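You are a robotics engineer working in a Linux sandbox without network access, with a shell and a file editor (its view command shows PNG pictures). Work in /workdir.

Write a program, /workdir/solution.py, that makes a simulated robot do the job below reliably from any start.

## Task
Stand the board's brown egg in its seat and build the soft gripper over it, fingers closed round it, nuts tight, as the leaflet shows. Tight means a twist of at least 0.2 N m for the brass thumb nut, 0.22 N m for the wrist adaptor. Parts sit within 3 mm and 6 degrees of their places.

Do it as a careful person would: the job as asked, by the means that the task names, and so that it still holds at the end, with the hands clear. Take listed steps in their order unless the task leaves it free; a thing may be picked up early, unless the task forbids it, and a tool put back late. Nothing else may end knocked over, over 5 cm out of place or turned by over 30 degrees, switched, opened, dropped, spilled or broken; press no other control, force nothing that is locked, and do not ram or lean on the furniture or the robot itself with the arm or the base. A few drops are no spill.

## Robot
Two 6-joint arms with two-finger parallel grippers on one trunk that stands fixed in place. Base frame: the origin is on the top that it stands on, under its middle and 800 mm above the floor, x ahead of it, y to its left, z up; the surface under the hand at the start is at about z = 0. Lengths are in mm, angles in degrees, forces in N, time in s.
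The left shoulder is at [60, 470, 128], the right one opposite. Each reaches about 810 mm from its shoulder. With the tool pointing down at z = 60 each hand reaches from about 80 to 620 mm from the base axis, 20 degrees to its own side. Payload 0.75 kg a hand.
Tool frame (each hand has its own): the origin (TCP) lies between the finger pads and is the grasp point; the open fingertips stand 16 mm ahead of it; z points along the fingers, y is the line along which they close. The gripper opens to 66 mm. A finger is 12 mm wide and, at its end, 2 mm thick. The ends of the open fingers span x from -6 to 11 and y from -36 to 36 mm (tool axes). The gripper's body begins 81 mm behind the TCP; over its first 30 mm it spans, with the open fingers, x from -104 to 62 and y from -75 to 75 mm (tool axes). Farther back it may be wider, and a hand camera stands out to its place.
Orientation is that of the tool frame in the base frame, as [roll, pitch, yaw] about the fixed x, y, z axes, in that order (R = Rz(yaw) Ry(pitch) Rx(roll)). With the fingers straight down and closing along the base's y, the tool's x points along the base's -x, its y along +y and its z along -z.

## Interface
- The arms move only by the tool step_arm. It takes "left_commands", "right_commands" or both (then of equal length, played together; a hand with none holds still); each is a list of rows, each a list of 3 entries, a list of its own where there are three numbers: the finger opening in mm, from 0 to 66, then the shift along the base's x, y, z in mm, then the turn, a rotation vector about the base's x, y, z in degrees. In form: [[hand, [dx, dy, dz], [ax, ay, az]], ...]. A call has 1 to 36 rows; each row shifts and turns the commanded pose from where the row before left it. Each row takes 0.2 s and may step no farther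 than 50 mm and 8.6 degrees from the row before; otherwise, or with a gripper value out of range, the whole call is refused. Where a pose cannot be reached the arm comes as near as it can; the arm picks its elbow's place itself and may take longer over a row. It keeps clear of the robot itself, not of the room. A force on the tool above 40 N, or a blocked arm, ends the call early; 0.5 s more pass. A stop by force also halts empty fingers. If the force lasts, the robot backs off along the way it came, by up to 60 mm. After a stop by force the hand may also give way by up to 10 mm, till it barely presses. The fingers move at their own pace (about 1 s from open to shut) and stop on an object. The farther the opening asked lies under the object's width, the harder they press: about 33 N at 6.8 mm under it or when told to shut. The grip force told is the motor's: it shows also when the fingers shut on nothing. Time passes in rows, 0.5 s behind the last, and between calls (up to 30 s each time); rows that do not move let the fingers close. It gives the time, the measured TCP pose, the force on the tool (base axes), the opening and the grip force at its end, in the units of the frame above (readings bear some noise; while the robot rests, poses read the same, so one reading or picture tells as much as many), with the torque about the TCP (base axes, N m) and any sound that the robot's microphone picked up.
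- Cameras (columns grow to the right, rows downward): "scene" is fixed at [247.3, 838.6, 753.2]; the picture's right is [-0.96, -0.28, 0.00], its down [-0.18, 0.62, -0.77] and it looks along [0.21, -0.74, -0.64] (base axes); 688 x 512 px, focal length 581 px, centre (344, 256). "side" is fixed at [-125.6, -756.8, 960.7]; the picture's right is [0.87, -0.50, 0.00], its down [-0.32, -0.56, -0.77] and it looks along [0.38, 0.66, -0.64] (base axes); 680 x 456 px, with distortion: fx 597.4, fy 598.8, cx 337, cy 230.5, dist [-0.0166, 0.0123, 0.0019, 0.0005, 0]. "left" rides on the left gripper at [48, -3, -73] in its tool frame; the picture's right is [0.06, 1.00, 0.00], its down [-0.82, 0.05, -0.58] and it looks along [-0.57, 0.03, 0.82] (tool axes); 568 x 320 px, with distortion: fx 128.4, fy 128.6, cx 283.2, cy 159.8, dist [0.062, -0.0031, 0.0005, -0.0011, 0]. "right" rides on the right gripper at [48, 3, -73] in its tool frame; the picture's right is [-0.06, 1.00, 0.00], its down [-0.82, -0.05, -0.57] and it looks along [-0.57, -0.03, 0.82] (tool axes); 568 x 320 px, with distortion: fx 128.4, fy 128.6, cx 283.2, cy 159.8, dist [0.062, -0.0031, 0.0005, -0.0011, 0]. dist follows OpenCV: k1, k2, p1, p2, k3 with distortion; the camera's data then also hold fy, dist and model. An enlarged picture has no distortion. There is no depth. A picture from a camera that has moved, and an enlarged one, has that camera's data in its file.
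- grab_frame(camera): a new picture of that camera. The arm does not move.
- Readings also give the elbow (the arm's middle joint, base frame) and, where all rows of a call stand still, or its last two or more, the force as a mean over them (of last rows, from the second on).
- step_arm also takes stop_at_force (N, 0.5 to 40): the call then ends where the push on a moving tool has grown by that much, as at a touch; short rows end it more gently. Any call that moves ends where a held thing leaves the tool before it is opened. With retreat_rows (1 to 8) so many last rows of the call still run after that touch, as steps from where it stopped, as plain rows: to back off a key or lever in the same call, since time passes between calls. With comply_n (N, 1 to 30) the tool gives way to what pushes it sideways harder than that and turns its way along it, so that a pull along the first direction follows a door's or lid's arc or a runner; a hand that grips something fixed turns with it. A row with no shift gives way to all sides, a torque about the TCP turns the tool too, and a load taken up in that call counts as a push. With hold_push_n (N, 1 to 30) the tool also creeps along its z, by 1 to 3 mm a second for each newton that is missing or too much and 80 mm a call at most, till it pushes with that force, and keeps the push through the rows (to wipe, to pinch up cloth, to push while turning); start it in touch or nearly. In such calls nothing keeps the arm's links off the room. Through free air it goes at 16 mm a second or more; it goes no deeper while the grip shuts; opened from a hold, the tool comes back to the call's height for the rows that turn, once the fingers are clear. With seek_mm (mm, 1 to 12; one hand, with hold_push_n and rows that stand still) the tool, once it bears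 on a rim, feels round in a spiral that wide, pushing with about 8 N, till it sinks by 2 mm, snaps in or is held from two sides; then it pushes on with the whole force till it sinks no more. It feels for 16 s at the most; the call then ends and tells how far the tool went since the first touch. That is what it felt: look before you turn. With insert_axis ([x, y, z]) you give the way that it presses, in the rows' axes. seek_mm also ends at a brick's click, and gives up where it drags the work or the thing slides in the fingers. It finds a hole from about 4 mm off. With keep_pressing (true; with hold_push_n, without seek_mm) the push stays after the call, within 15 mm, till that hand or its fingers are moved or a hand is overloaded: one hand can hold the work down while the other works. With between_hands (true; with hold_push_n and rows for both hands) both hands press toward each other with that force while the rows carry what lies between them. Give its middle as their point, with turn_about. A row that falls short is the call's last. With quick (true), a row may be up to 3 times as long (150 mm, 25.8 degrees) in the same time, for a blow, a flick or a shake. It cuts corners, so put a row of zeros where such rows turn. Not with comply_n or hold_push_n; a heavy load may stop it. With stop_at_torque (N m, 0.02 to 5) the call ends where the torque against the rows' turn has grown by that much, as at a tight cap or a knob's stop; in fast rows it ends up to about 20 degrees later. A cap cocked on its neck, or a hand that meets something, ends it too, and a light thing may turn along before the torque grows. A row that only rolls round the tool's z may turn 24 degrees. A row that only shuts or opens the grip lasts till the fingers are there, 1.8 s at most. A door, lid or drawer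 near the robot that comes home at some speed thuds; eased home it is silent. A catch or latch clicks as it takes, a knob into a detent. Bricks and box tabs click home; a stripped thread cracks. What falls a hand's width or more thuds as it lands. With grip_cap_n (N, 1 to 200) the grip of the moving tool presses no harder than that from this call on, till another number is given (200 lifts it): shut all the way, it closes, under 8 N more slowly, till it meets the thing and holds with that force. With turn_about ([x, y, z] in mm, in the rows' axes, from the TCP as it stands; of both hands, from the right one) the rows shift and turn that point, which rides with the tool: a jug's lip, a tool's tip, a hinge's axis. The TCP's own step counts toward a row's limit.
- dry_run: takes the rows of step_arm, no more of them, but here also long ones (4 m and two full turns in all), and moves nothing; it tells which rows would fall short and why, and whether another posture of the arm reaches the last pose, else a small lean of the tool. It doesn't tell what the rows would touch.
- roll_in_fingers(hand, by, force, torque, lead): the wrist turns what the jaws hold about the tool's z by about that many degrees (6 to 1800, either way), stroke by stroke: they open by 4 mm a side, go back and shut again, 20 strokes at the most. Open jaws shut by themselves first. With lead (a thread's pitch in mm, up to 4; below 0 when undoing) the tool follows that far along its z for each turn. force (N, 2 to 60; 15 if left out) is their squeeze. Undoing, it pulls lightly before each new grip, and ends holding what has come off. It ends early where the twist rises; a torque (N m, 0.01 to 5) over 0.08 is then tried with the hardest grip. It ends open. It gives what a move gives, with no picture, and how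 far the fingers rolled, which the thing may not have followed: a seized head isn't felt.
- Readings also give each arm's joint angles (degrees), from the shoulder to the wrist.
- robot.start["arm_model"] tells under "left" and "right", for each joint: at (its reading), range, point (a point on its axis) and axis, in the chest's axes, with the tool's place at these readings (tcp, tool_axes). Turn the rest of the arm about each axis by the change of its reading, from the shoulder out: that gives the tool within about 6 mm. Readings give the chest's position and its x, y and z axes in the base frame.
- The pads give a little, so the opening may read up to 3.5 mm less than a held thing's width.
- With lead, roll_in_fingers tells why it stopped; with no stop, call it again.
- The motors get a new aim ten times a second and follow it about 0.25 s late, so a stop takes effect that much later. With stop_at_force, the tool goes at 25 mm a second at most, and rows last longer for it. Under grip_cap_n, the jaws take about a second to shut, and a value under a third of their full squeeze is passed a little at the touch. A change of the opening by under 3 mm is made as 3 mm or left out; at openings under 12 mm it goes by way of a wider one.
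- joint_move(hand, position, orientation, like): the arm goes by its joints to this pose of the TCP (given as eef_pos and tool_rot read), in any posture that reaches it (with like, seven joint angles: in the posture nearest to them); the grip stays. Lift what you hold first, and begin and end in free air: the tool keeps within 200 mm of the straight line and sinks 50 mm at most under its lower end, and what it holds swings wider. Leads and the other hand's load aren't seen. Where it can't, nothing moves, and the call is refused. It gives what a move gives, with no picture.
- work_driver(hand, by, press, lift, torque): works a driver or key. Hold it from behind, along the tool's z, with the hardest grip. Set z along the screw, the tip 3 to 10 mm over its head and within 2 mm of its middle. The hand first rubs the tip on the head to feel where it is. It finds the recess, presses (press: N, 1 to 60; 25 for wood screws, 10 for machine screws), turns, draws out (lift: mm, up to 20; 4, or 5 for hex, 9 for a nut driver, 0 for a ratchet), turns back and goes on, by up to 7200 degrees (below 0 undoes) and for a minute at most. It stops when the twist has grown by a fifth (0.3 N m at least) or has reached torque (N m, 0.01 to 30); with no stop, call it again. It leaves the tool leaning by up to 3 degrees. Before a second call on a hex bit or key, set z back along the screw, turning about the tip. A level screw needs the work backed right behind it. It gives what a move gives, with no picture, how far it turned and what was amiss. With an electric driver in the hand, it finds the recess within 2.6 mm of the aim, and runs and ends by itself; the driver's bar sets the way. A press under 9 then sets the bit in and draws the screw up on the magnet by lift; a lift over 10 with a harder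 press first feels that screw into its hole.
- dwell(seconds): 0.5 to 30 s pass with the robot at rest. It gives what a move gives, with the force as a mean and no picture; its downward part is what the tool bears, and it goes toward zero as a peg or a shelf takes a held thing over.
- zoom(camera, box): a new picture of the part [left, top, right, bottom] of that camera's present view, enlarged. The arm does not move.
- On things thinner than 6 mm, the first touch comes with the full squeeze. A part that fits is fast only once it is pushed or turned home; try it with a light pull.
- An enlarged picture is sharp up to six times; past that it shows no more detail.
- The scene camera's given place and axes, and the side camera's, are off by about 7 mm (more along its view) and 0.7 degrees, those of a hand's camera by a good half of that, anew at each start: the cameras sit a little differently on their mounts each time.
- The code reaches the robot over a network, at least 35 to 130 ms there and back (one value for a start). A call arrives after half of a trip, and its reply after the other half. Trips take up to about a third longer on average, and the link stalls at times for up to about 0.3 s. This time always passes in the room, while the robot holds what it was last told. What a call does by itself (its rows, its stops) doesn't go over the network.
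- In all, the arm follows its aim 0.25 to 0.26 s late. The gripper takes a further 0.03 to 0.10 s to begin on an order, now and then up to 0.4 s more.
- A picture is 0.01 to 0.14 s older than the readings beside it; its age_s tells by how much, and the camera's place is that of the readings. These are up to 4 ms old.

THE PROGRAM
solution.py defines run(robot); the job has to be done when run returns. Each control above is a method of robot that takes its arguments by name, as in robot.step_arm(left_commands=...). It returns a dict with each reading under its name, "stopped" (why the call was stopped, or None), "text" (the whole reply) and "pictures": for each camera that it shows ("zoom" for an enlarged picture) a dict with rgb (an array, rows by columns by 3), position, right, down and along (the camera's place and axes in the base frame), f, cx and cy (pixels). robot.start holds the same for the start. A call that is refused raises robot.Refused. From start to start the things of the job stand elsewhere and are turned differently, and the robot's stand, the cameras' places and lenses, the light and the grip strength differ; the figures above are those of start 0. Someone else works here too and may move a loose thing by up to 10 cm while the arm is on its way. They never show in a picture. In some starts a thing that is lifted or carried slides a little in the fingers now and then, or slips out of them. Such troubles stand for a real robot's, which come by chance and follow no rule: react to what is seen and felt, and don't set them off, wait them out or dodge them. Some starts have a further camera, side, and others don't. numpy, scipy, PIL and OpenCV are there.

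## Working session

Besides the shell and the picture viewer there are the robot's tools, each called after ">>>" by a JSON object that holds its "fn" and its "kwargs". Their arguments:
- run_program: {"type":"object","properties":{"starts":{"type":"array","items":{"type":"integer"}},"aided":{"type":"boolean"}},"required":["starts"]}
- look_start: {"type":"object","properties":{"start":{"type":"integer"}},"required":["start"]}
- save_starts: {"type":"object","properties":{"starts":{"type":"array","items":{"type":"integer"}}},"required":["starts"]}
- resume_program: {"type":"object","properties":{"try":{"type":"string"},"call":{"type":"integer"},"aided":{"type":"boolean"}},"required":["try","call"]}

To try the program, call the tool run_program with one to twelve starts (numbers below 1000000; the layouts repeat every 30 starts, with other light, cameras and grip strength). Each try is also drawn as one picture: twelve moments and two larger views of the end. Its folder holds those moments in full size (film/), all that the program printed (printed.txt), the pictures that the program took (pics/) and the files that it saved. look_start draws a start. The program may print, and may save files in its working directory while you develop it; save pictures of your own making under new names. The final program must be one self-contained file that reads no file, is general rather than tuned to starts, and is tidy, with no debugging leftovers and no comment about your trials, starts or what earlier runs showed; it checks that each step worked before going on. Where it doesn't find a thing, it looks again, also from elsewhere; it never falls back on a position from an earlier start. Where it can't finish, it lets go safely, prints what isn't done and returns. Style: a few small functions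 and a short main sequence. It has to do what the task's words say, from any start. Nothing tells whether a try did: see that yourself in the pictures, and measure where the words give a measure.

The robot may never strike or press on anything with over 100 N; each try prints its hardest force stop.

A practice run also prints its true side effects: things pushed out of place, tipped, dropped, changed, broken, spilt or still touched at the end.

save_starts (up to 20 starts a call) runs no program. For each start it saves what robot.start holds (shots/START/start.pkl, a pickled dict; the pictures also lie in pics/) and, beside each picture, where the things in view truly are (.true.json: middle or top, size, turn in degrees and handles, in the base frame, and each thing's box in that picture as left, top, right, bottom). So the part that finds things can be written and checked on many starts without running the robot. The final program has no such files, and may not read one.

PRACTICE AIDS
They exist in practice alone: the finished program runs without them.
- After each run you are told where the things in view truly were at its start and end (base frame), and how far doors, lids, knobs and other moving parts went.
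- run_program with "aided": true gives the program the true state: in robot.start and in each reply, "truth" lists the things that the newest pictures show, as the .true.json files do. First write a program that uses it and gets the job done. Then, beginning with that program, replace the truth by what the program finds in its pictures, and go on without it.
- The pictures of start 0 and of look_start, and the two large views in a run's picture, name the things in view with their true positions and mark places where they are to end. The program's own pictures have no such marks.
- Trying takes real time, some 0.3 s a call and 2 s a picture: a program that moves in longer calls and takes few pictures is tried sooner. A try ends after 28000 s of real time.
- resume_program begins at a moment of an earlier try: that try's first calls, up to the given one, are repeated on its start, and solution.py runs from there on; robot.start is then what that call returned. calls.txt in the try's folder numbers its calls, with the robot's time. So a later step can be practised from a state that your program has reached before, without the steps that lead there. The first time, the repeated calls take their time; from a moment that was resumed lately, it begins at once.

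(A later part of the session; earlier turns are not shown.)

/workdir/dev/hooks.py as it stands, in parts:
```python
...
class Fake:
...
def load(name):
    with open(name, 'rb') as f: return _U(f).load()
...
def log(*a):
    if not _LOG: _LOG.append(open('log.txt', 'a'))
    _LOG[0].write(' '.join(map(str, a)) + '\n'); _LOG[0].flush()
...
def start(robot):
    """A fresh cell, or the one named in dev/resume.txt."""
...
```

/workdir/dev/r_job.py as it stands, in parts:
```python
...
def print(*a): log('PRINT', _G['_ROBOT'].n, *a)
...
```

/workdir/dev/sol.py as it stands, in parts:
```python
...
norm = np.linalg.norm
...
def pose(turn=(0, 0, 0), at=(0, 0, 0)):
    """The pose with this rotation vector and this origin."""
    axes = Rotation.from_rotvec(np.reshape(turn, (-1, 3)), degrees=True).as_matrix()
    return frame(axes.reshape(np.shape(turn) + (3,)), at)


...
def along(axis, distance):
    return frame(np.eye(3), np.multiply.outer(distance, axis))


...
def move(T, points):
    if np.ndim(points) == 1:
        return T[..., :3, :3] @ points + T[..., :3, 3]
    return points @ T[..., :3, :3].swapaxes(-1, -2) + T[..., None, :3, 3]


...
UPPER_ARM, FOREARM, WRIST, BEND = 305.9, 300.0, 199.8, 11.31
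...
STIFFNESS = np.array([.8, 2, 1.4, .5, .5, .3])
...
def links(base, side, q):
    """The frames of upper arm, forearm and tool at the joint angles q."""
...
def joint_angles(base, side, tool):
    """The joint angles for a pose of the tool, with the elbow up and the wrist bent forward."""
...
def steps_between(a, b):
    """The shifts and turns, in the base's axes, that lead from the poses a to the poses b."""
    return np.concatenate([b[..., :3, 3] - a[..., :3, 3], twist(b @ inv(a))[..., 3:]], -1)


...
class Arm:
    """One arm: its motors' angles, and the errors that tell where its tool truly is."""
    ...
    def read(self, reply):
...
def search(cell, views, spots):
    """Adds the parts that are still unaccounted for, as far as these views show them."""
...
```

```bash
cd /workdir/runs; python3 - <<'E'
import re,glob,numpy as np
F=[]
for f in glob.glob('04[13]_*/log.txt'):
    for l in open(f):
        if 'wind' in l: F+=[tuple(map(float,m)) for m in re.findall(r'F(-?\d+),(-?\d+),(-?\d+)',l)]
F=np.array(F); print(len(F))
for k in range(3): print('xyz'[k],np.histogram(F[:,k],np.arange(-14.5,15))[0])
G=[]
for f in glob.glob('04[13]_*/log.txt'):
    for l in open(f):
        m=re.search(r' F \[([^\]]*)\]',l)
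        if m and 'watch' in l and 'None' in l: G.append(list(map(float,m.group(1).split())))
G=np.array(G); print(len(G))
for k in range(3): print('xyz'[k],np.histogram(G[:,k],np.arange(-7.25,7.5,.5))[0])
E
ls /workdir/runs | head -60 | tr '\n' ' '; cat /workdir/dev/r_sag.py /workdir/dev/r_noise.py | head -70
```

```text
460
x [ 0  5  5 10  7 16 26 17 28 20 34 26 18  9 23 16 21 27 31 30 24 16 21 10
 11  4  4  0  1]
y [ 9 18 22 20 22 18 23 11 24 23 11 11 14 17  9 10  9 14 15 11 14 24 23 10
 29 24  9  4  2]
z [  3   2   6   2   4   4  12  11  10   5  14  11  15  35 116  39  27  17
  40  27  19  17  13   6   1   0   0   0   0]
580
x [20 11 11 16 23 25 17 17 17 13 19 10 22 20 19 17 16 19 14 13 17 11 11  3
  8 12 21 24 18]
y [ 6 20 17 11  6  8  9 13  9  8  8 11 15 22 15 14 13 15 11 13 18 18  9 10
 13  9  6  8 11]
z [ 3  4  2  9 13 16 29 31 30 36 20 35 28 27 22 17 32 34 59 39 26 21 13 10
  8  4  5  2  0]
001_start0 004_start0 004_start30 005_start0 005_start30 005_start60 005_start90 006_start0 006_start1 006_start22 007_start0 008_start0 008_start7 009_start0 010_start0 011_start0 011_start1 012_start0 013_start0 014_start0 015_start0 016_start0 017_start0 018_start0 019_start0 020_start0 021_start11 021_start13 021_start29 021_start4 022_start16 022_start19 022_start2 022_start24 022_start27 022_start3 022_start6 022_start9 023_start16 024_start16 024_start19 025_start16 026_start16 027_start16 028_start16 029_start16 030_start16 031_start16 032_start16 033_start16 034_start16 035_start16 036_start16 037_start16 037_start3 037_start46 038_start16 039_start1 040_start0 040_start1 def run(robot):
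    rec = []
    robot = _G['_ROBOT'] = Spy(robot)
    arms = [Arm(robot, n) for n in ('left', 'right')]
    rng = np.random.default_rng(1)
    play = Arm.play
    def spy(s, steps, rest=0, **o):
        r = play(s, steps, rest, **o); rec.append((s.name, steps.copy(), s.reading.copy(), s.force, s.torque, r)); return r
    Arm.play = spy
    for arm in arms:
        rec.append((arm.name, np.zeros((0, 6)), arm.reading.copy(), arm.force, arm.torque, None))
    for arm in arms: arm.send(arm.paced(PARKED, 200), rest=1)
    for arm in arms:
        n = 0
        while n < 28:
            q = rng.uniform([0, -30, 36, -60, 30, -140], [45, 40, 130, 60, 118, 140])
            fine = np.linspace(arm.q, q, 20); cs, rs = arm.spheres(fine)
            if (cs[..., 2] - rs).min() < 235 or (cs[..., 1] * -arm.side).min() < -150 or cs[..., 0].max() > 650: continue
            n += 1
            arm.send(arm.paced(q, 200), rest=1)
        arm.send(arm.paced(PARKED, 200), rest=1)
    save((rec, [a.shoulder for a in arms]), 'rec.pkl')
def run(robot):
    robot = _G['_ROBOT'] = Spy(robot)
    L, R = [Arm(robot, n) for n in ('left', 'right')]
    rec = []; _p = Arm.play
    def play(a, steps, rest=0, **o):
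        q0, l0 = a.q.copy(), a.lag.copy(); r = _p(a, steps, rest, **o); rec.append((a.name, q0, l0, steps, a.q.copy(), a.force, a.torque)); return r
    Arm.play = play
    rng = np.random.default_rng(1)
    R.send(R.paced(PARKED, 200), rest=1)
    for k in range(8):
        q = np.array([rng.uniform(20, 60), rng.uniform(-5, 15), rng.uniform(50, 65), rng.uniform(-20, 20), rng.uniform(85, 110), rng.uniform(-40, 100)])
        g = pose(at=L.tool(q)[:3, 3]); held = inv(L.tool(q)) @ g
        L.send(L.paced(L.joints(along(Z, 25) @ L.tool(q)), 200), rest=1)
        L.send(L.paced(L.line(along(Z, 8) @ L.tool(q)), 40), rest=0)
        out = []
        for h in (5, 3, 2, 2, 2, 2, 2, 2, 1, 0, -1, -2, -3):
            e = twist(inv(g) @ L.world() @ held); out.append(f'{norm(e[:2]):.1f}/{e[2]:.1f}/{norm(e[3:5]):.1f}')
            L.correct(held, g @ along(Z, h), np.array([.4, .4, 1.2, 1.5, 1.5, 2]))
        log(' '.join(out))
    pickle.dump(rec, open('rec.pkl', 'wb'))
```

```bash
cd /workdir/runs; ls */rec.pkl; grep -l "rec.pkl" ../dev/t*.py; cat > ../dev/t52.py <<'E'
from sol import *
exec(open('hooks.py').read())
import glob
for f in sorted(glob.glob('../runs/*/rec.pkl')):
    try: r=load(f)
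    except Exception as e: print(f,e); continue
    print(f,type(r),len(r),type(r[0]),len(r[0]))
E
cd ../dev; python3 t52.py; python3 - <<'E'
import pickle
s=pickle.load(open('/workdir/shots/3/start.pkl','rb')); print(s.keys()); print(s['text'][:1500] if 'text' in s else '')
E
```

```text
013_start0/rec.pkl
019_start0/rec.pkl
020_start0/rec.pkl
024_start16/rec.pkl
024_start19/rec.pkl
037_start16/rec.pkl
037_start3/rec.pkl
037_start46/rec.pkl
../dev/t13.py
../dev/t24.py
../dev/t27.py
../runs/013_start0/rec.pkl <class 'list'> 89 <class 'tuple'> 3
../runs/019_start0/rec.pkl <class 'list'> 121 <class 'tuple'> 7
../runs/020_start0/rec.pkl <class 'list'> 121 <class 'tuple'> 7
dict_keys(['stopped', 'text', 'time', 'left_eef_pos', 'left_tool_rot', 'left_wrist_force', 'left_wrist_torque', 'left_grip_width', 'left_grip_force', 'left_joint angles', 'left_elbow', 'right_eef_pos', 'right_tool_rot', 'right_wrist_force', 'right_wrist_torque', 'right_grip_width', 'right_grip_force', 'right_joint angles', 'right_elbow', 'chest position', 'chest axes', 'pictures', 'arm_model'])
time: 0.0
left_eef_pos: [268.6, 107.1, 291.8]
left_tool_rot: [179.0, -0.6, 179.7]
left_wrist_force: [0.1, -0.1, -0.2]
left_wrist_torque: [0.02, -0.04, -0.02]
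left_grip_width: 66.0
left_grip_force: 0.1
left_joint angles: [60.1, 15.3, 0.0, 57.3, 0.1, 108.6, 59.8]
left_elbow: [128.0, 351.9, 402.0]
right_eef_pos: [332.7, -115.6, 257.2]
right_tool_rot: [-179.0, -0.8, -179.6]
right_wrist_force: [0.2, 0.1, 0.3]
right_wrist_torque: [-0.01, -0.01, 0.02]
right_grip_width: 66.0
right_grip_force: 0.1
right_joint angles: [52.4, 20.2, 0.0, 56.7, 0.1, 104.4, 52.0]
right_elbow: [157.1, -344.0, 388.9]
chest position: [0.0, -0.2, 127.8]
chest axes: [[1.0, -0.0002, 0.0], [0.0002, 1.0, 0.0], [0.0, 0.0, 1.0]]Traceback (most recent call last):
  File "/workdir/dev/t52.py", line 7, in <module>
    print(f,type(r),len(r),type(r[0]),len(r[0]))
                                      ~~~^^^^^^
TypeError: object of type 'Cell' has no len()
```

```bash
cd /workdir/dev; cat > t52.py <<'E'
from sol import *
exec(open('hooks.py').read())
rec=load('../runs/019_start0/rec.pkl')
st=pickle.load(open('/workdir/shots/0/start.pkl','rb'))
L=Arm(Fake(st),'left')
def sag(q):
    _, fore, tool = links(L.shoulder, L.side, q + .01 * np.eye(7, 6, -1)); h = .05 * fore[..., 2, 3] + .145 * move(tool, -96 * Z)[..., 2]
    return (h[1:] - h[0]) / .01 / STIFFNESS
T=links(L.shoulder,L.side,L.q+sag(L.q))[2]
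np.set_printoptions(precision=2)
n=0
for name,q0,l0,steps,q,F,M in rec:
    if name!='left': continue
    splits = 1 + (norm(steps.reshape(-1, 2, 3), axis=2) / (49, 8.5)).max(1).astype(int)
    for s in steps: T[:3,3]+=s[:3]; T[:3,:3]=pose(s[3:])[:3,:3]@T[:3,:3]
    qc=joint_angles(L.shoulder,L.side,T)
    wrists = L.tool(q + .01 * np.eye(7, 6, -1)) @ along(Z, -WRIST)
    J=steps_between(wrists[0], wrists[1:]) / .01
    strain=-(J @ np.r_[np.degrees(F) / 1000, M])/STIFFNESS
    n+=1
    if n<62: print(n,'%2d'%len(steps),'true',qc-q-sag(q),'est',strain,'F',F)
E
python3 t52.py
```

```text
1  7 true [-0.28 -0.05  0.55 -0.16 -0.4  -0.45] est [ 0.    0.41 -0.34  0.01 -0.28 -0.11] F [-6.8  5.8 -6.8]
2  2 true [ 0.38 -0.78  0.72 -0.18 -0.25 -0.28] est [ 0.24 -0.96  0.2  -0.05 -0.13 -0.22] F [ 8.9 -7.   6.8]
3  1 true [ 0.35  0.24  0.51  0.26 -0.09 -0.  ] est [0.06 0.24 0.34 0.1  0.13 0.06] F [ 0.8 -0.6  2. ]
4  1 true [ 0.34 -1.07  1.1  -0.12 -0.57 -0.28] est [-0.06 -0.67  0.07 -0.14  0.03 -0.31] F [ 5.1 -4.7  3.6]
5  1 true [ 0.32 -0.44  0.93 -0.24 -0.37  0.13] est [ 0.13 -0.09  0.51 -0.05 -0.13  0.32] F [ 4.8 -3.4  5.4]
6  1 true [ 0.31 -0.4   0.83 -0.24 -0.31  0.15] est [-0.09 -0.38  0.45 -0.03 -0.07  0.14] F [ 6.  -5.2  6. ]
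7  1 true [ 0.14 -0.42 -0.15 -0.07  0.29  0.09] est [ 0.3  -0.78  0.18 -0.11 -0.14  0.19] F [ 7.4 -5.3  5.2]
8  1 true [-0.3  -0.37  0.04  0.05  0.54 -0.12] est [ 0.41 -0.72  0.27  0.11  0.18 -0.21] F [ 7.2 -5.4  5.1]
9  1 true [ 0.16  0.06 -0.76 -0.19  0.26  0.36] est [-0.    0.07 -0.59 -0.13 -0.02  0.25] F [-4.7  4.3 -6. ]
10  1 true [ 0.21 -0.45  0.17 -0.13  0.15  0.09] est [-0.08 -0.61  0.5  -0.07 -0.2   0.11] F [ 8.1 -6.9  7.7]
11  1 true [ 0.32 -0.44 -0.12 -0.11  0.54  0.34] est [ 0.31 -0.98  0.27 -0.14 -0.07  0.13] F [ 9.3 -6.9  6.7]
12  1 true [ 0.35  0.75  0.   -0.13  0.25 -0.15] est [ 0.26  0.65  0.72  0.11 -0.21 -0.19] F [ 1.1 -0.4  4.6]
13  1 true [ 0.19  0.69  0.05 -0.04  0.16 -0.23] est [-0.16  0.64  0.62  0.05 -0.19 -0.18] F [ 0.  -0.5  3.7]
14  1 true [ 0.16 -1.23  1.08  0.02 -0.4  -0.39] est [ 0.54 -0.6   0.5   0.1  -0.2  -0.26] F [ 8.5 -6.1  7.4]
15  1 true [ 0.07 -0.68 -0.58 -0.13  0.57  0.01] est [ 0.43 -0.72 -0.21  0.12  0.16 -0.14] F [ 3.8 -2.4  0.6]
16  6 true [ 0.25 -1.07  0.53 -0.24 -0.39  0.51] est [ 0.31 -0.48 -0.67 -0.13  0.14  0.21] F [-0.4  2.2 -5.8]
17  5 true [-0.52 -0.43  0.1   0.41  0.22  0.09] est [-0.12 -0.61  0.49 -0.05 -0.11  0.12] F [ 4.9 -7.   7.8]
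18  1 true [-0.49 -0.25  0.24  0.32  0.14  0.19] est [-0.2  -0.27  0.52  0.13 -0.18  0.1 ] F [ 3.2 -5.2  6.7]
19  1 true [-0.3   0.46  0.29  0.01  0.14 -0.28] est [-0.06  0.15  0.09  0.17  0.04 -0.32] F [-0.7  0.2  0. ]
20  1 true [ 0.24 -0.    0.98 -0.09 -0.18  0.36] est [ 0.26  0.11  0.47 -0.01 -0.2   0.22] F [ 2.2 -1.7  4.5]
21  1 true [ 0.35  0.15  0.62 -0.17 -0.08  0.31] est [ 0.14 -0.01  0.45 -0.15 -0.13  0.34] F [ 2.6 -2.4  4.7]
22  1 true [ 0.46  0.17  0.38 -0.22  0.17  0.33] est [ 0.66 -0.02  0.43 -0.13 -0.24  0.21] F [ 3.4 -1.7  4.7]
23  1 true [ 0.37  0.11  0.41 -0.19  0.17  0.23] est [-0.17  0.11  0.61 -0.07  0.05  0.13] F [ 1.9 -2.9  5.1]
24  1 true [ 0.37  0.11  0.28 -0.21  0.18  0.3 ] est [ 0.4  -0.01  0.59 -0.08 -0.2   0.18] F [ 3.5 -2.9  6. ]
25  1 true [ 0.32 -0.44 -0.59 -0.1   0.01  0.2 ] est [ 0.15 -0.44 -0.72 -0.17 -0.22  0.14] F [-0.6  1.5 -4.3]
26  1 true [ 0.25 -0.38 -0.19 -0.03 -0.08  0.27] est [-0.09 -0.48 -0.81 -0.09 -0.21  0.11] F [-1.3  1.4 -5. ]
27  1 true [ 0.3  -0.59  0.63 -0.06  0.03  0.23] est [ 0.26 -0.55  0.48 -0.18 -0.13  0.4 ] F [ 5.5 -5.7  7.2]
28  1 true [ 0.14 -0.41  0.18 -0.02  0.11  0.02] est [ 0.06 -0.49 -0.23  0.07  0.11 -0.29] F [ 1.2 -1.7 -0.4]
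29  1 true [ 0.12 -0.01  0.01  0.01 -0.13  0.08] est [ 0.51  0.12 -0.26 -0.08 -0.07  0.08] F [-0.7  3.  -2.8]
30  1 true [ 0.14 -0.42  0.67 -0.   -0.22  0.17] est [ 0.03 -0.28  0.46 -0.08 -0.22  0.08] F [ 3.5 -4.5  6. ]
31  5 true [-0.32  0.07  0.39 -0.02 -0.49 -0.14] est [-0.68  0.41 -0.32  0.02 -0.21  0.06] F [-7.1  3.  -6. ]
32  2 true [ 0.24 -1.01  1.06 -0.15 -0.61  0.23] est [-0.23 -0.67  0.46 -0.01 -0.06  0.25] F [ 8.5 -5.9  7.7]
33  1 true [ 0.5  -0.76  1.01 -0.22 -0.58  0.31] est [ 0.28 -0.37  0.39 -0.07 -0.25  0.18] F [ 6.4 -3.3  6.1]
34  1 true [ 0.52 -0.96  0.91 -0.21 -0.4   0.39] est [ 0.31 -0.83  0.34 -0.04 -0.22  0.24] F [ 9.4 -5.2  7.4]
35  1 true [ 0.4  -0.81  0.29 -0.15 -0.25  0.24] est [ 0.08 -0.81 -0.5  -0.06  0.22  0.01] F [ 2.2 -1.2 -1.8]
36  1 true [ 0.31 -0.73  0.64 -0.11 -0.69  0.18] est [ 0.03 -0.28 -0.4  -0.07 -0.12  0.13] F [-0.7  0.7 -2.3]
37  1 true [ 0.31 -0.7   0.65 -0.15 -0.5   0.2 ] est [ 0.45 -0.43 -0.09 -0.01 -0.21  0.  ] F [ 3.2 -1.   1.5]
38  1 true [ 0.3  -0.72  0.7  -0.14 -0.53  0.19] est [ 0.32 -0.47 -0.12 -0.02 -0.2   0.14] F [ 3.2 -1.2  1.4]
39  1 true [ 0.31 -0.72  0.69 -0.14 -0.53  0.2 ] est [ 0.28 -0.41 -0.11  0.03 -0.24  0.22] F [ 2.8 -1.   1.3]
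40  1 true [ 0.3  -0.7   0.68 -0.14 -0.54  0.19] est [ 0.36 -0.44 -0.14 -0.01 -0.13  0.08] F [ 2.8 -0.9  0.9]
41  1 true [ 0.31 -0.73  0.3  -0.19 -0.    0.16] est [ 0.47 -0.75  0.43 -0.05 -0.24  0.23] F [ 9.2 -4.7  7.2]
42  1 true [ 0.34  0.17 -0.51 -0.28 -0.    0.12] est [ 0.34  0.22 -0.63 -0.14  0.15  0.21] F [-5.7  4.9 -6.9]
43  1 true [-0.11  0.16  0.05 -0.05 -0.16 -0.21] est [-0.17  0.4   0.16  0.14 -0.13 -0.17] F [-1.9  0.6  0.2]
44  1 true [-0.3  -0.22  0.37  0.02 -0.22 -0.3 ] est [-0.58  0.16 -0.33  0.11  0.25 -0.22] F [-4.5  1.3 -4.2]
45  1 true [-0.43 -0.28  0.6   0.04 -0.17 -0.38] est [ 0.36 -0.3   0.44  0.09 -0.19 -0.21] F [ 5.7 -3.1  5.5]
46 14 true [-0.28 -0.25 -0.66  0.12  0.59  0.15] est [ 0.1  -0.77 -0.12 -0.07 -0.2   0.22] F [ 5.4 -2.5  4.2]
47  4 true [-0.43 -0.45  0.33  0.32  0.13 -0.04] est [-0.67 -0.52  0.54  0.14 -0.06  0.26] F [ 6.1 -5.   7.6]
48  1 true [-0.26 -0.14 -0.18  0.18  0.34 -0.28] est [-0.39 -0.08  0.01  0.02  0.14 -0.25] F [ 0.  -1.3  0.1]
49  1 true [ 0.34 -0.16  0.01 -0.11  0.27  0.19] est [-0.18 -0.45  0.22 -0.18 -0.18  0.26] F [ 4.4 -2.5  4.5]
50  1 true [ 0.26 -0.22  0.16 -0.07  0.27  0.13] est [ 0.11 -0.69  0.31 -0.13 -0.13  0.25] F [ 6.8 -3.1  6.2]
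51  1 true [-0.35 -0.16 -0.71  0.16  0.7  -0.38] est [-0.43 -0.48 -0.52  0.08  0.17 -0.18] F [-0.5 -1.1 -3.1]
52  1 true [-0.24  0.01 -0.74  0.14  0.48 -0.24] est [ 0.01 -0.23 -0.6   0.11  0.03 -0.2 ] F [-2.1  0.9 -4.6]
53  1 true [ 0.33 -0.02 -0.52 -0.13  0.48  0.25] est [ 0.26 -0.06 -0.36 -0.03  0.15 -0.06] F [-1.5  1.5 -3.4]
54  1 true [ 0.36  0.15 -0.24 -0.02 -0.04  0.27] est [ 0.25  0.05 -0.84 -0.02  0.15  0.26] F [-5.   3.6 -8.3]
55  1 true [ 0.31 -0.32  0.76  0.17 -0.21  0.24] est [ 0.38 -0.23  0.46 -0.06 -0.17  0.27] F [ 4.9 -1.3  5.6]
56  1 true [ 0.39 -0.23 -0.32  0.07  0.39  0.16] est [ 0.28 -0.3  -0.24 -0.03  0.14  0.06] F [ 0.9  0.4 -1.2]
57  1 true [ 0.28 -0.1  -0.61  0.08  0.32  0.04] est [ 0.09  0.1  -0.44 -0.13  0.21  0.13] F [-3.2  2.2 -4.9]
58  1 true [ 0.15 -0.04 -0.48  0.14  0.22 -0.05] est [ 0.29 -0.3  -0.31 -0.01 -0.19 -0.03] F [ 0.6  0.4 -1.1]
59  1 true [ 0.15 -0.53  0.31  0.22  0.04  0.13] est [-0.19 -0.7   0.34 -0.   -0.1   0.21] F [ 6.5 -3.8  6. ]
60  1 true [ 0.22 -0.08 -0.6   0.16  0.3   0.12] est [ 0.46 -0.35 -0.38 -0.17  0.11  0.24] F [ 0.8  1.2 -2.1]
61  8 true [-0.19 -0.77  1.61  0.3  -0.93 -0.43] est [ 0.19  0.42 -0.56 -0.13  0.15 -0.22] F [-5.   9.  -9.2]
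```

```bash
cd /workdir; wc -l src/*; cat src/a_geometry.py src/e_arm.py
```

```text
   134 src/a_geometry.py
   237 src/b_shapes.py
   258 src/c_vision.py
    85 src/d_belief.py
   246 src/e_arm.py
    82 src/f_space.py
   253 src/g_cell.py
   189 src/h_parts.py
   434 src/i_handling.py
   126 src/j_job.py
  2044 total
"""Builds the soft gripper on its trial stand, round the board's egg.

Every thing is a small model of edges and convex solids. The models are fitted to the edges in the camera
pictures, and one Kalman filter keeps the places of the things together with the errors of arms and cameras.
Lengths are in mm, angles in degrees, and poses are 4 x 4 matrices, often stacked.
"""
from collections import namedtuple
from functools import lru_cache
from itertools import islice

import cv2
import numpy as np
from scipy.sparse.csgraph import dijkstra
from scipy.spatial import ConvexHull
from scipy.spatial.transform import Rotation

cv2.setNumThreads(1)
X, Y, Z = np.eye(3)
norm = np.linalg.norm


class Setback(Exception):
    """A step did not work out. It may be tried again."""


# ---------------------------------------------------------------------------------------------- geometry

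def unit(v):
    return v / np.maximum(norm(v, axis=-1, keepdims=True), 1e-12)


def angle(a, b):
    return np.degrees(np.arccos(np.clip((unit(a) * unit(b)).sum(-1), -1, 1)))


def frame(axes, at):
    T = np.zeros(np.broadcast_shapes(np.shape(axes)[:-2], np.shape(at)[:-1]) + (4, 4))
    T[..., :3, :3], T[..., :3, 3], T[..., 3, 3] = axes, at, 1
    return T


def pose(turn=(0, 0, 0), at=(0, 0, 0)):
    """The pose with this rotation vector and this origin."""
    axes = Rotation.from_rotvec(np.reshape(turn, (-1, 3)), degrees=True).as_matrix()
    return frame(axes.reshape(np.shape(turn) + (3,)), at)


def about(axis, degrees):
    return pose(np.multiply.outer(degrees, axis))


def along(axis, distance):
    return frame(np.eye(3), np.multiply.outer(distance, axis))


def inv(T):
    axes = T[..., :3, :3].swapaxes(-1, -2)
    return frame(axes, -(axes @ T[..., :3, 3:])[..., 0])


def move(T, points):
    if np.ndim(points) == 1:
        return T[..., :3, :3] @ points + T[..., :3, 3]
    return points @ T[..., :3, :3].swapaxes(-1, -2) + T[..., None, :3, 3]


def twist(T):
    """Origin and rotation vector of a pose, as six numbers."""
    turn = Rotation.from_matrix(T[..., :3, :3].reshape(-1, 3, 3)).as_rotvec(degrees=True)
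    return np.concatenate([T[..., :3, 3], turn.reshape(T.shape[:-2] + (3,))], -1)


def untwist(six):
    return pose(six[..., 3:], six[..., :3])


def adjoint(T):
    """Carries a small twist from the frame T to the frame that T is given in."""
    axes = T[:3, :3]
    return np.block([[axes, np.radians(np.cross(T[:3, 3], axes.T).T)], [np.zeros((3, 3)), axes]])


def swing(a, b):
    """The smallest turn that takes direction a to direction b."""
    return pose(unit(np.cross(a, b) + 1e-9 * X) * np.expand_dims(angle(a, b), -1))


def pivot(point, T):
    """The motion T, carried out about a point."""
    return pose(at=point) @ T @ pose(at=-np.asarray(point))


def spread(*sigmas):
    return np.diag(np.square(np.hstack(sigmas)).astype(float))


def combine(a, b):
    """All products of two stacks of poses."""
    return (a.reshape(-1, 1, 4, 4) @ b.reshape(1, -1, 4, 4)).reshape(-1, 4, 4)


def directions(count):
    """Up, down, and directions spread evenly between."""
    k = np.arange(count)
    return move(about(Z, 137.5 * k) @ about(Y, np.degrees(np.arccos(1 - 2 * k / (count - 1)))), Z)


def arc(radius, first=0, last=330, at=(0, 0), step=30):
    a = np.radians(np.linspace(first, last, int(np.ceil(abs(last - first) / step)) + 1))
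    return np.c_[np.cos(a), np.sin(a)] * radius + at


def turned(outline, degrees):
    return np.asarray(outline, float) @ about(Z, degrees)[:2, :2].T


def thrice(outline):
    return np.vstack([turned(outline, a) for a in (0, 120, 240)])


def rect(x0, x1, y0, y1):
    return np.array([[x0, y0], [x1, y0], [x1, y1], [x0, y1]], float)


def grid(area, step, z=0):
    """Points all over a rect."""
    xs, ys = (np.arange(a, b, step) for a, b in zip(area[0], area[2]))
    return np.stack(np.meshgrid(xs, ys, z, indexing='ij'), -1).reshape(-1, 3)


def within(area, points):
    return ((points[..., :2] > area[0]) & (points[..., :2] < area[2])).all(-1)


# -------------------------------------------------------------------------------------------------- arms

UPPER_ARM, FOREARM, WRIST, BEND = 305.9, 300.0, 199.8, 11.31
LOW, HIGH = np.array([-100, -95, 33, -168, 14, -168]), np.array([100, 66, 165, 168, 121, 168])
FRICTION = np.array([.22, .55, .45, .12, .15, .22])
STIFFNESS = np.array([.8, 2, 1.4, .5, .5, .3])
PLAY = np.array([.05, .06, .1, .12, .12, .15])
WIDEST = 66
HAND = Shape().block(rect(-22, 26, -76, 76), -100, -76).block(rect(-112, -30, -22, 22), -135, -90)
HAND = HAND.block(rect(24, 62, -10, 10), -100, -75).block(rect(-32, 32, -32, 32), -225, -100).done()
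LINK = Shape().block(rect(-34, 34, -34, 34), -25, 320).done()


def spin(axis, degrees):
    """Like about(), for the y or z axis, and quicker."""
    i, j = (2, 0) if axis is Y else (0, 1)
    T = np.tile(np.eye(4), np.shape(degrees) + (1, 1))
    T[..., i, i] = T[..., j, j] = np.cos(np.radians(degrees))
    T[..., j, i] = np.sin(np.radians(degrees))
    T[..., i, j] = -T[..., j, i]
    return T


def links(base, side, q):
    """The frames of upper arm, forearm and tool at the joint angles q."""
    q1, q2, q3, q4, q5, q6 = np.moveaxis(q, -1, 0)
    upper = base @ spin(Z, side * q1) @ spin(Y, q2 + BEND)
    fore = upper @ along(Z, UPPER_ARM) @ spin(Y, q3 - BEND)
    wrist = fore @ along(Z, FOREARM) @ spin(Z, side * q4) @ spin(Y, q5) @ spin(Z, side * q6)
    return upper, fore, wrist @ along(Z, WRIST)


def joint_angles(base, side, tool):
    """The joint angles for a pose of the tool, with the elbow up and the wrist bent forward."""
    tool = inv(base) @ tool
    x, y, z = np.moveaxis(move(tool, -WRIST * Z), -1, 0)
    cos = (x * x + y * y + z * z - UPPER_ARM ** 2 - FOREARM ** 2) / (2 * UPPER_ARM * FOREARM)
    elbow = np.arccos(np.clip(cos, -1, 1))
    lean = np.arctan2(np.hypot(x, y), z) - np.arctan2(FOREARM * np.sin(elbow), UPPER_ARM + FOREARM * np.cos(elbow))
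    waist, lean, elbow = np.degrees([np.arctan2(y, x), lean, elbow])
    R = spin(Y, -lean - elbow) @ spin(Z, -waist) @ tool
    roll, pitch, turn = np.degrees([np.arctan2(R[..., 1, 2], R[..., 0, 2]), np.arccos(R[..., 2, 2].clip(-1, 1)),
                                    np.arctan2(R[..., 2, 1], -R[..., 2, 0])])
    return np.stack([side * waist, lean - BEND, elbow + BEND, side * roll, pitch, side * turn], -1)


def steps_between(a, b):
    """The shifts and turns, in the base's axes, that lead from the poses a to the poses b."""
    return np.concatenate([b[..., :3, 3] - a[..., :3, 3], twist(b @ inv(a))[..., 3:]], -1)


def leeway(q):
    """How far the joints are from the ends of their useful range."""
    return np.minimum(q - LOW, HIGH - q).min(-1)


@lru_cache(64)
def hand_spheres(opening):
    """Spheres that cover the hand, as x, y, z and radius in the tool frame."""
    finger = [(x, y, z, 0) for z in (15.5, 11, 6, 0, -7, -15) for y in (.1 * (15.5 - z), 2 + .44 * (15.5 - z))
              for x in np.linspace(-.8 - .36 * (15.5 - z), 9 + .22 * (15.5 - z), 3 + (z < 8) + (z < -3))]
    finger += [(x, y, z, r) for y, z, r, xs in ((12, -24, 9, (-8, 1, 11)), (16, -37, 11, (-12, 1, 13)),
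                                                (20, -52, 16, (-14, 1, 16)), (22, -68, 18, (-7, 9))) for x in xs]
    fingers = [(x, side * (y + opening / 2), z, r) for x, y, z, r in finger for side in (1, -1)]
    rail = [(x, y, -89, 17) for x in (-8, 12) for y in np.linspace(-64, 64, 7)]
    cameras = [(52, 0, -85, 16), (32, 0, -95, 14), (-86, 0, -113, 32), (-50, 0, -106, 22)]
    return np.array(fingers + rail + cameras + [(0, 0, z, 40) for z in (-128, -165, -200)])


class Arm:
    """One arm: its motors' angles, and the errors that tell where its tool truly is."""

    def __init__(self, robot, name):
        self.robot, self.name, self.side = robot, name, 1 if name == 'right' else -1
        chest = frame(np.array(robot.start['chest axes']).T, robot.start['chest position'])
        self.shoulder = pose(at=move(chest, np.array(robot.start['arm_model'][name]['point'][1])))
        self.errors = np.zeros(18)  # the shoulder's twist, the joints' offsets, the joints' passing play
        self.parent, self.span, self.load = None, slice(0), None
        self.travel, self.opening, self.girth, self.q = 0, WIDEST, 0, np.zeros(6)
        self.read(robot.start)

    def read(self, reply):
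        axes = Rotation.from_euler('xyz', reply[self.name + '_tool_rot'], degrees=True).as_matrix()
        self.reading = frame(axes, reply[self.name + '_eef_pos'])
        before, self.q = self.q, joint_angles(self.shoulder, self.side, self.reading)
        self.travel += abs(self.q - before).sum()
        self.width = float(np.clip(reply[self.name + '_grip_width'], 0, WIDEST))
        self.force = np.array(reply[self.name + '_wrist_force'])
        self.torque = np.array(reply[self.name + '_wrist_torque'])
        wrists = self.tool(self.q + .01 * np.eye(7, 6, -1)) @ along(Z, -WRIST)
        torques = steps_between(wrists[0], wrists[1:]) / .01 @ np.r_[np.degrees(self.force) / 1000, self.torque]
        self.strain = -torques / STIFFNESS
        self.lag = np.clip(self.strain + .3 * np.tanh((self.q - before) / .3) * FRICTION, -FRICTION, FRICTION)

    def frames(self, q, errors=None):
        errors = self.errors if errors is None else errors
        return links(self.shoulder @ untwist(errors[..., :6]), self.side, q + errors[..., 6:12] + errors[..., 12:])

    def tool(self, q):
        return self.frames(q)[2]

    def joints(self, tool):
        base = self.shoulder @ untwist(self.errors[:6])
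        return joint_angles(base, self.side, tool) - self.errors[6:12] - self.errors[12:]

    def world(self):
        return self.tool(self.q)

    def slope(self):
        return twist(inv(self.world()) @ self.frames(self.q, self.errors + .01 * np.eye(18))[2]).T / .01

    def nudge(self, step):
        self.errors = self.errors + step

    def bodies(self):
        upper, fore, tool = self.frames(self.q)
        return [(jaws_shape(round(self.width)), tool), (HAND, tool), (LINK, fore), (LINK, upper)]

    def spheres(self, q, opening=None, laden=True):
        """Centres and radii of spheres that cover the arm and its load at each of the joint angles q."""
        _, fore, tool = self.frames(q)
        hand = hand_spheres(round(self.width if opening is None else opening))
        if laden and self.load is not None:
            hand = np.r_[hand, np.pad(move(self.load.local, self.load.shape.points), ((0, 0), (0, 1)))]
        centres = np.concatenate([move(tool, hand[:, :3]), move(fore, np.outer(range(0, 300, 50), Z))], -2)
        return centres, np.r_[hand[:, 3], [42] * 6]

    def play(self, steps, rest=0, wait=0, **options):
        """Runs rows of shift and turn, with still rows before and after. Tells why they were stopped, if at all."""
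        splits = 1 + (norm(steps.reshape(-1, 2, 3), axis=2) / (49, 25 if 'quick' in options else 8.5)).max(1).astype(int)
        steps = np.pad(np.repeat(steps / splits[:, None], splits, 0), ((wait, rest), (0, 0)))
        rows = [[float(self.opening), step[:3].tolist(), step[3:].tolist()] for step in steps]
        for first in range(0, len(rows), 36):
            reply = self.robot.step_arm(**{self.name + '_commands': rows[first:first + 36]}, **options)
            self.read(reply)
            if reply['stopped']:
                break
        return reply['stopped']

    def follow(self, path, lags, **options):
        """Runs through joint angles, a row each, aiming past them by the lags and by the sag under gravity."""
        _, fore, tool = links(self.shoulder, self.side, path[:, None] + .01 * np.eye(7, 6, -1))
        heights = .05 * fore[..., 2, 3] + .145 * move(tool, -96 * Z)[..., 2]
        aims = links(self.shoulder, self.side, path + lags + (heights[:, 1:] - heights[:, :1]) / .01 / STIFFNESS)[2]
        return self.play(steps_between(aims[:-1], aims[1:]), **options)

    def send(self, path, **options):
        """Runs along a path of joint angles, and pushes each joint through its friction."""
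        path, lags = np.r_[[self.q], path], [self.lag]
        for step in np.diff(path, axis=0):
            lags.append(np.clip(lags[-1] + step * FRICTION / .15, -FRICTION, FRICTION))
        return self.follow(path, lags, **options)

    def steer(self, path, **options):
        """Like send, for a tool that is held by something. It eases off the force that has built up."""
        path = np.r_[[self.q], path]
        return self.follow(path, np.r_[[self.strain], FRICTION * np.tanh(np.diff(path, axis=0) / .15)], **options)

    def set_jaws(self, opening, squeeze=None):
        self.opening = min(opening, WIDEST)
        self.play(np.zeros((0, 6)), rest=1, **({} if squeeze is None else {'grip_cap_n': squeeze}))

    def gripping(self):
        """Whether the jaws are still kept apart by what they closed on."""
        return self.width > .7 * self.girth - 3

    def push(self, axis, force, rest, **options):
        return self.play(np.zeros((0, 6)), rest, hold_push_n=force, insert_axis=axis.tolist(), **options)

    def press(self, axis, force):
        """Creeps along an axis till the tool pushes with this force and gets no farther."""
        for _ in range(6):
            before = self.world()
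            if self.push(axis, force, 6) or (self.world() - before)[:3, 3] @ axis < .4:
                break

    def feel(self, axis, force, width):
        """Feels round on a rim for the opening."""
        self.push(axis, force, 2, seek_mm=width)

    def bearing(self, axis):
        """The force with which the tool bears on something along an axis, beyond the joints' friction."""
        rates = self.joints(pose(at=axis) @ self.world()) - self.q
        return -self.force @ axis - 1000 * np.radians(abs(rates)) @ (FRICTION * STIFFNESS)

    def error(self, held, goal):
        return twist(inv(goal) @ self.world() @ held)

    def correct(self, held, goal, tolerance, **options):
        """One small step that brings a frame held by the tool near its goal, in spite of friction and scatter."""
        rng, probes = np.random.default_rng(0), self.tool(self.q + .01 * np.eye(6))
        error = self.error(held, goal) / tolerance
        effect = (twist(inv(goal) @ probes @ held) / tolerance - error) / .01
        forward = steps_between(self.world(), probes) / .01
        best, scatter = -error @ np.linalg.solve(effect, forward), rng.normal(size=(32, 1, 6))
        longest = max(3, norm(best[:3]))
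        lags = (self.lag + .3 * FRICTION * rng.normal(size=scatter.shape)).clip(-FRICTION, FRICTION)
        for size in (1.5, .7, .3):
            steps = best + size * rng.normal(size=(200, 6)) * (1, 1, 1, .2, .2, .2)
            steps[::2, 3:] = 0
            steps *= np.minimum(1, longest / norm(steps[:, :3], axis=1))[:, None]
            sizes = norm(steps.reshape(-1, 2, 3), axis=2)
            sizes = np.minimum(.8 * sizes, (.35, .27) + sizes * (.12, 0)).repeat(3, 1)
            pushes = (steps + sizes * scatter) @ np.linalg.inv(forward)
            moves = pushes + .8 * (lags - (lags + pushes).clip(-FRICTION, FRICTION))
            best = steps[np.hypot(.8, norm(error + moves @ effect, axis=2)).mean(0).argmin()]
        return self.play(best[None], **options)

    def settle(self, held, goal, tolerance, tries=10):
        """Brings a held frame within the tolerance of its goal. Tells whether it got there."""
        for _ in range(tries):
            if abs(self.error(held, goal) / tolerance).max() < 1:
                return True
            if self.correct(held, goal, tolerance):
                raise Setback(f'the {self.name} hand met something')
        return False

    def glide(self, held, start, goal, stride=12):
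        """Leads a held frame along a straight way, mending its course at every stride."""
        way = twist(inv(start) @ goal)
        count = int(max(norm(way[:3]) / stride, norm(way[3:]) / 5)) + 1
        for k in range(count):
            if self.correct(held, start @ untwist(way * (k + 1) / count), np.array([1, 1, 1, 1.5, 1.5, 1.5])):
                raise Setback(f'the {self.name} hand met something')

    def paced(self, waypoints, speed):
        """Joint angles through the waypoints, a row apart at this speed, starting and ending softly."""
        waypoints = np.r_[[self.q], np.reshape(waypoints, (-1, 6))]
        fine = np.concatenate([np.linspace(a, b, 12, endpoint=False) for a, b in zip(waypoints, waypoints[1:])]
                              + [waypoints[-1:]])
        tools = self.tool(fine)
        steps = twist(inv(tools[:-1]) @ tools[1:])
        rows = np.max([norm(steps[:, :3], axis=1) / (.2 * speed), norm(steps[:, 3:], axis=1) / min(6.5, speed / 12),
                       abs(np.diff(fine, axis=0)).max(1) / 12], axis=0)
        rows = np.r_[0, np.cumsum(rows + 1e-9)]
        count = int(np.ceil(rows[-1]))
        pace = np.r_[.4, np.ones(count - 1), .6] if count > 2 else np.ones(count)
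        marks = np.cumsum(pace) / pace.sum() * rows[-1]
        return np.stack([np.interp(marks, rows, column) for column in fine.T], 1)

    def line(self, goal):
        """Joint angles along a straight way of the tool."""
        here = self.world()
        return self.joints(here @ untwist(np.outer(np.linspace(.2, 1, 5), twist(inv(here) @ goal))))
```

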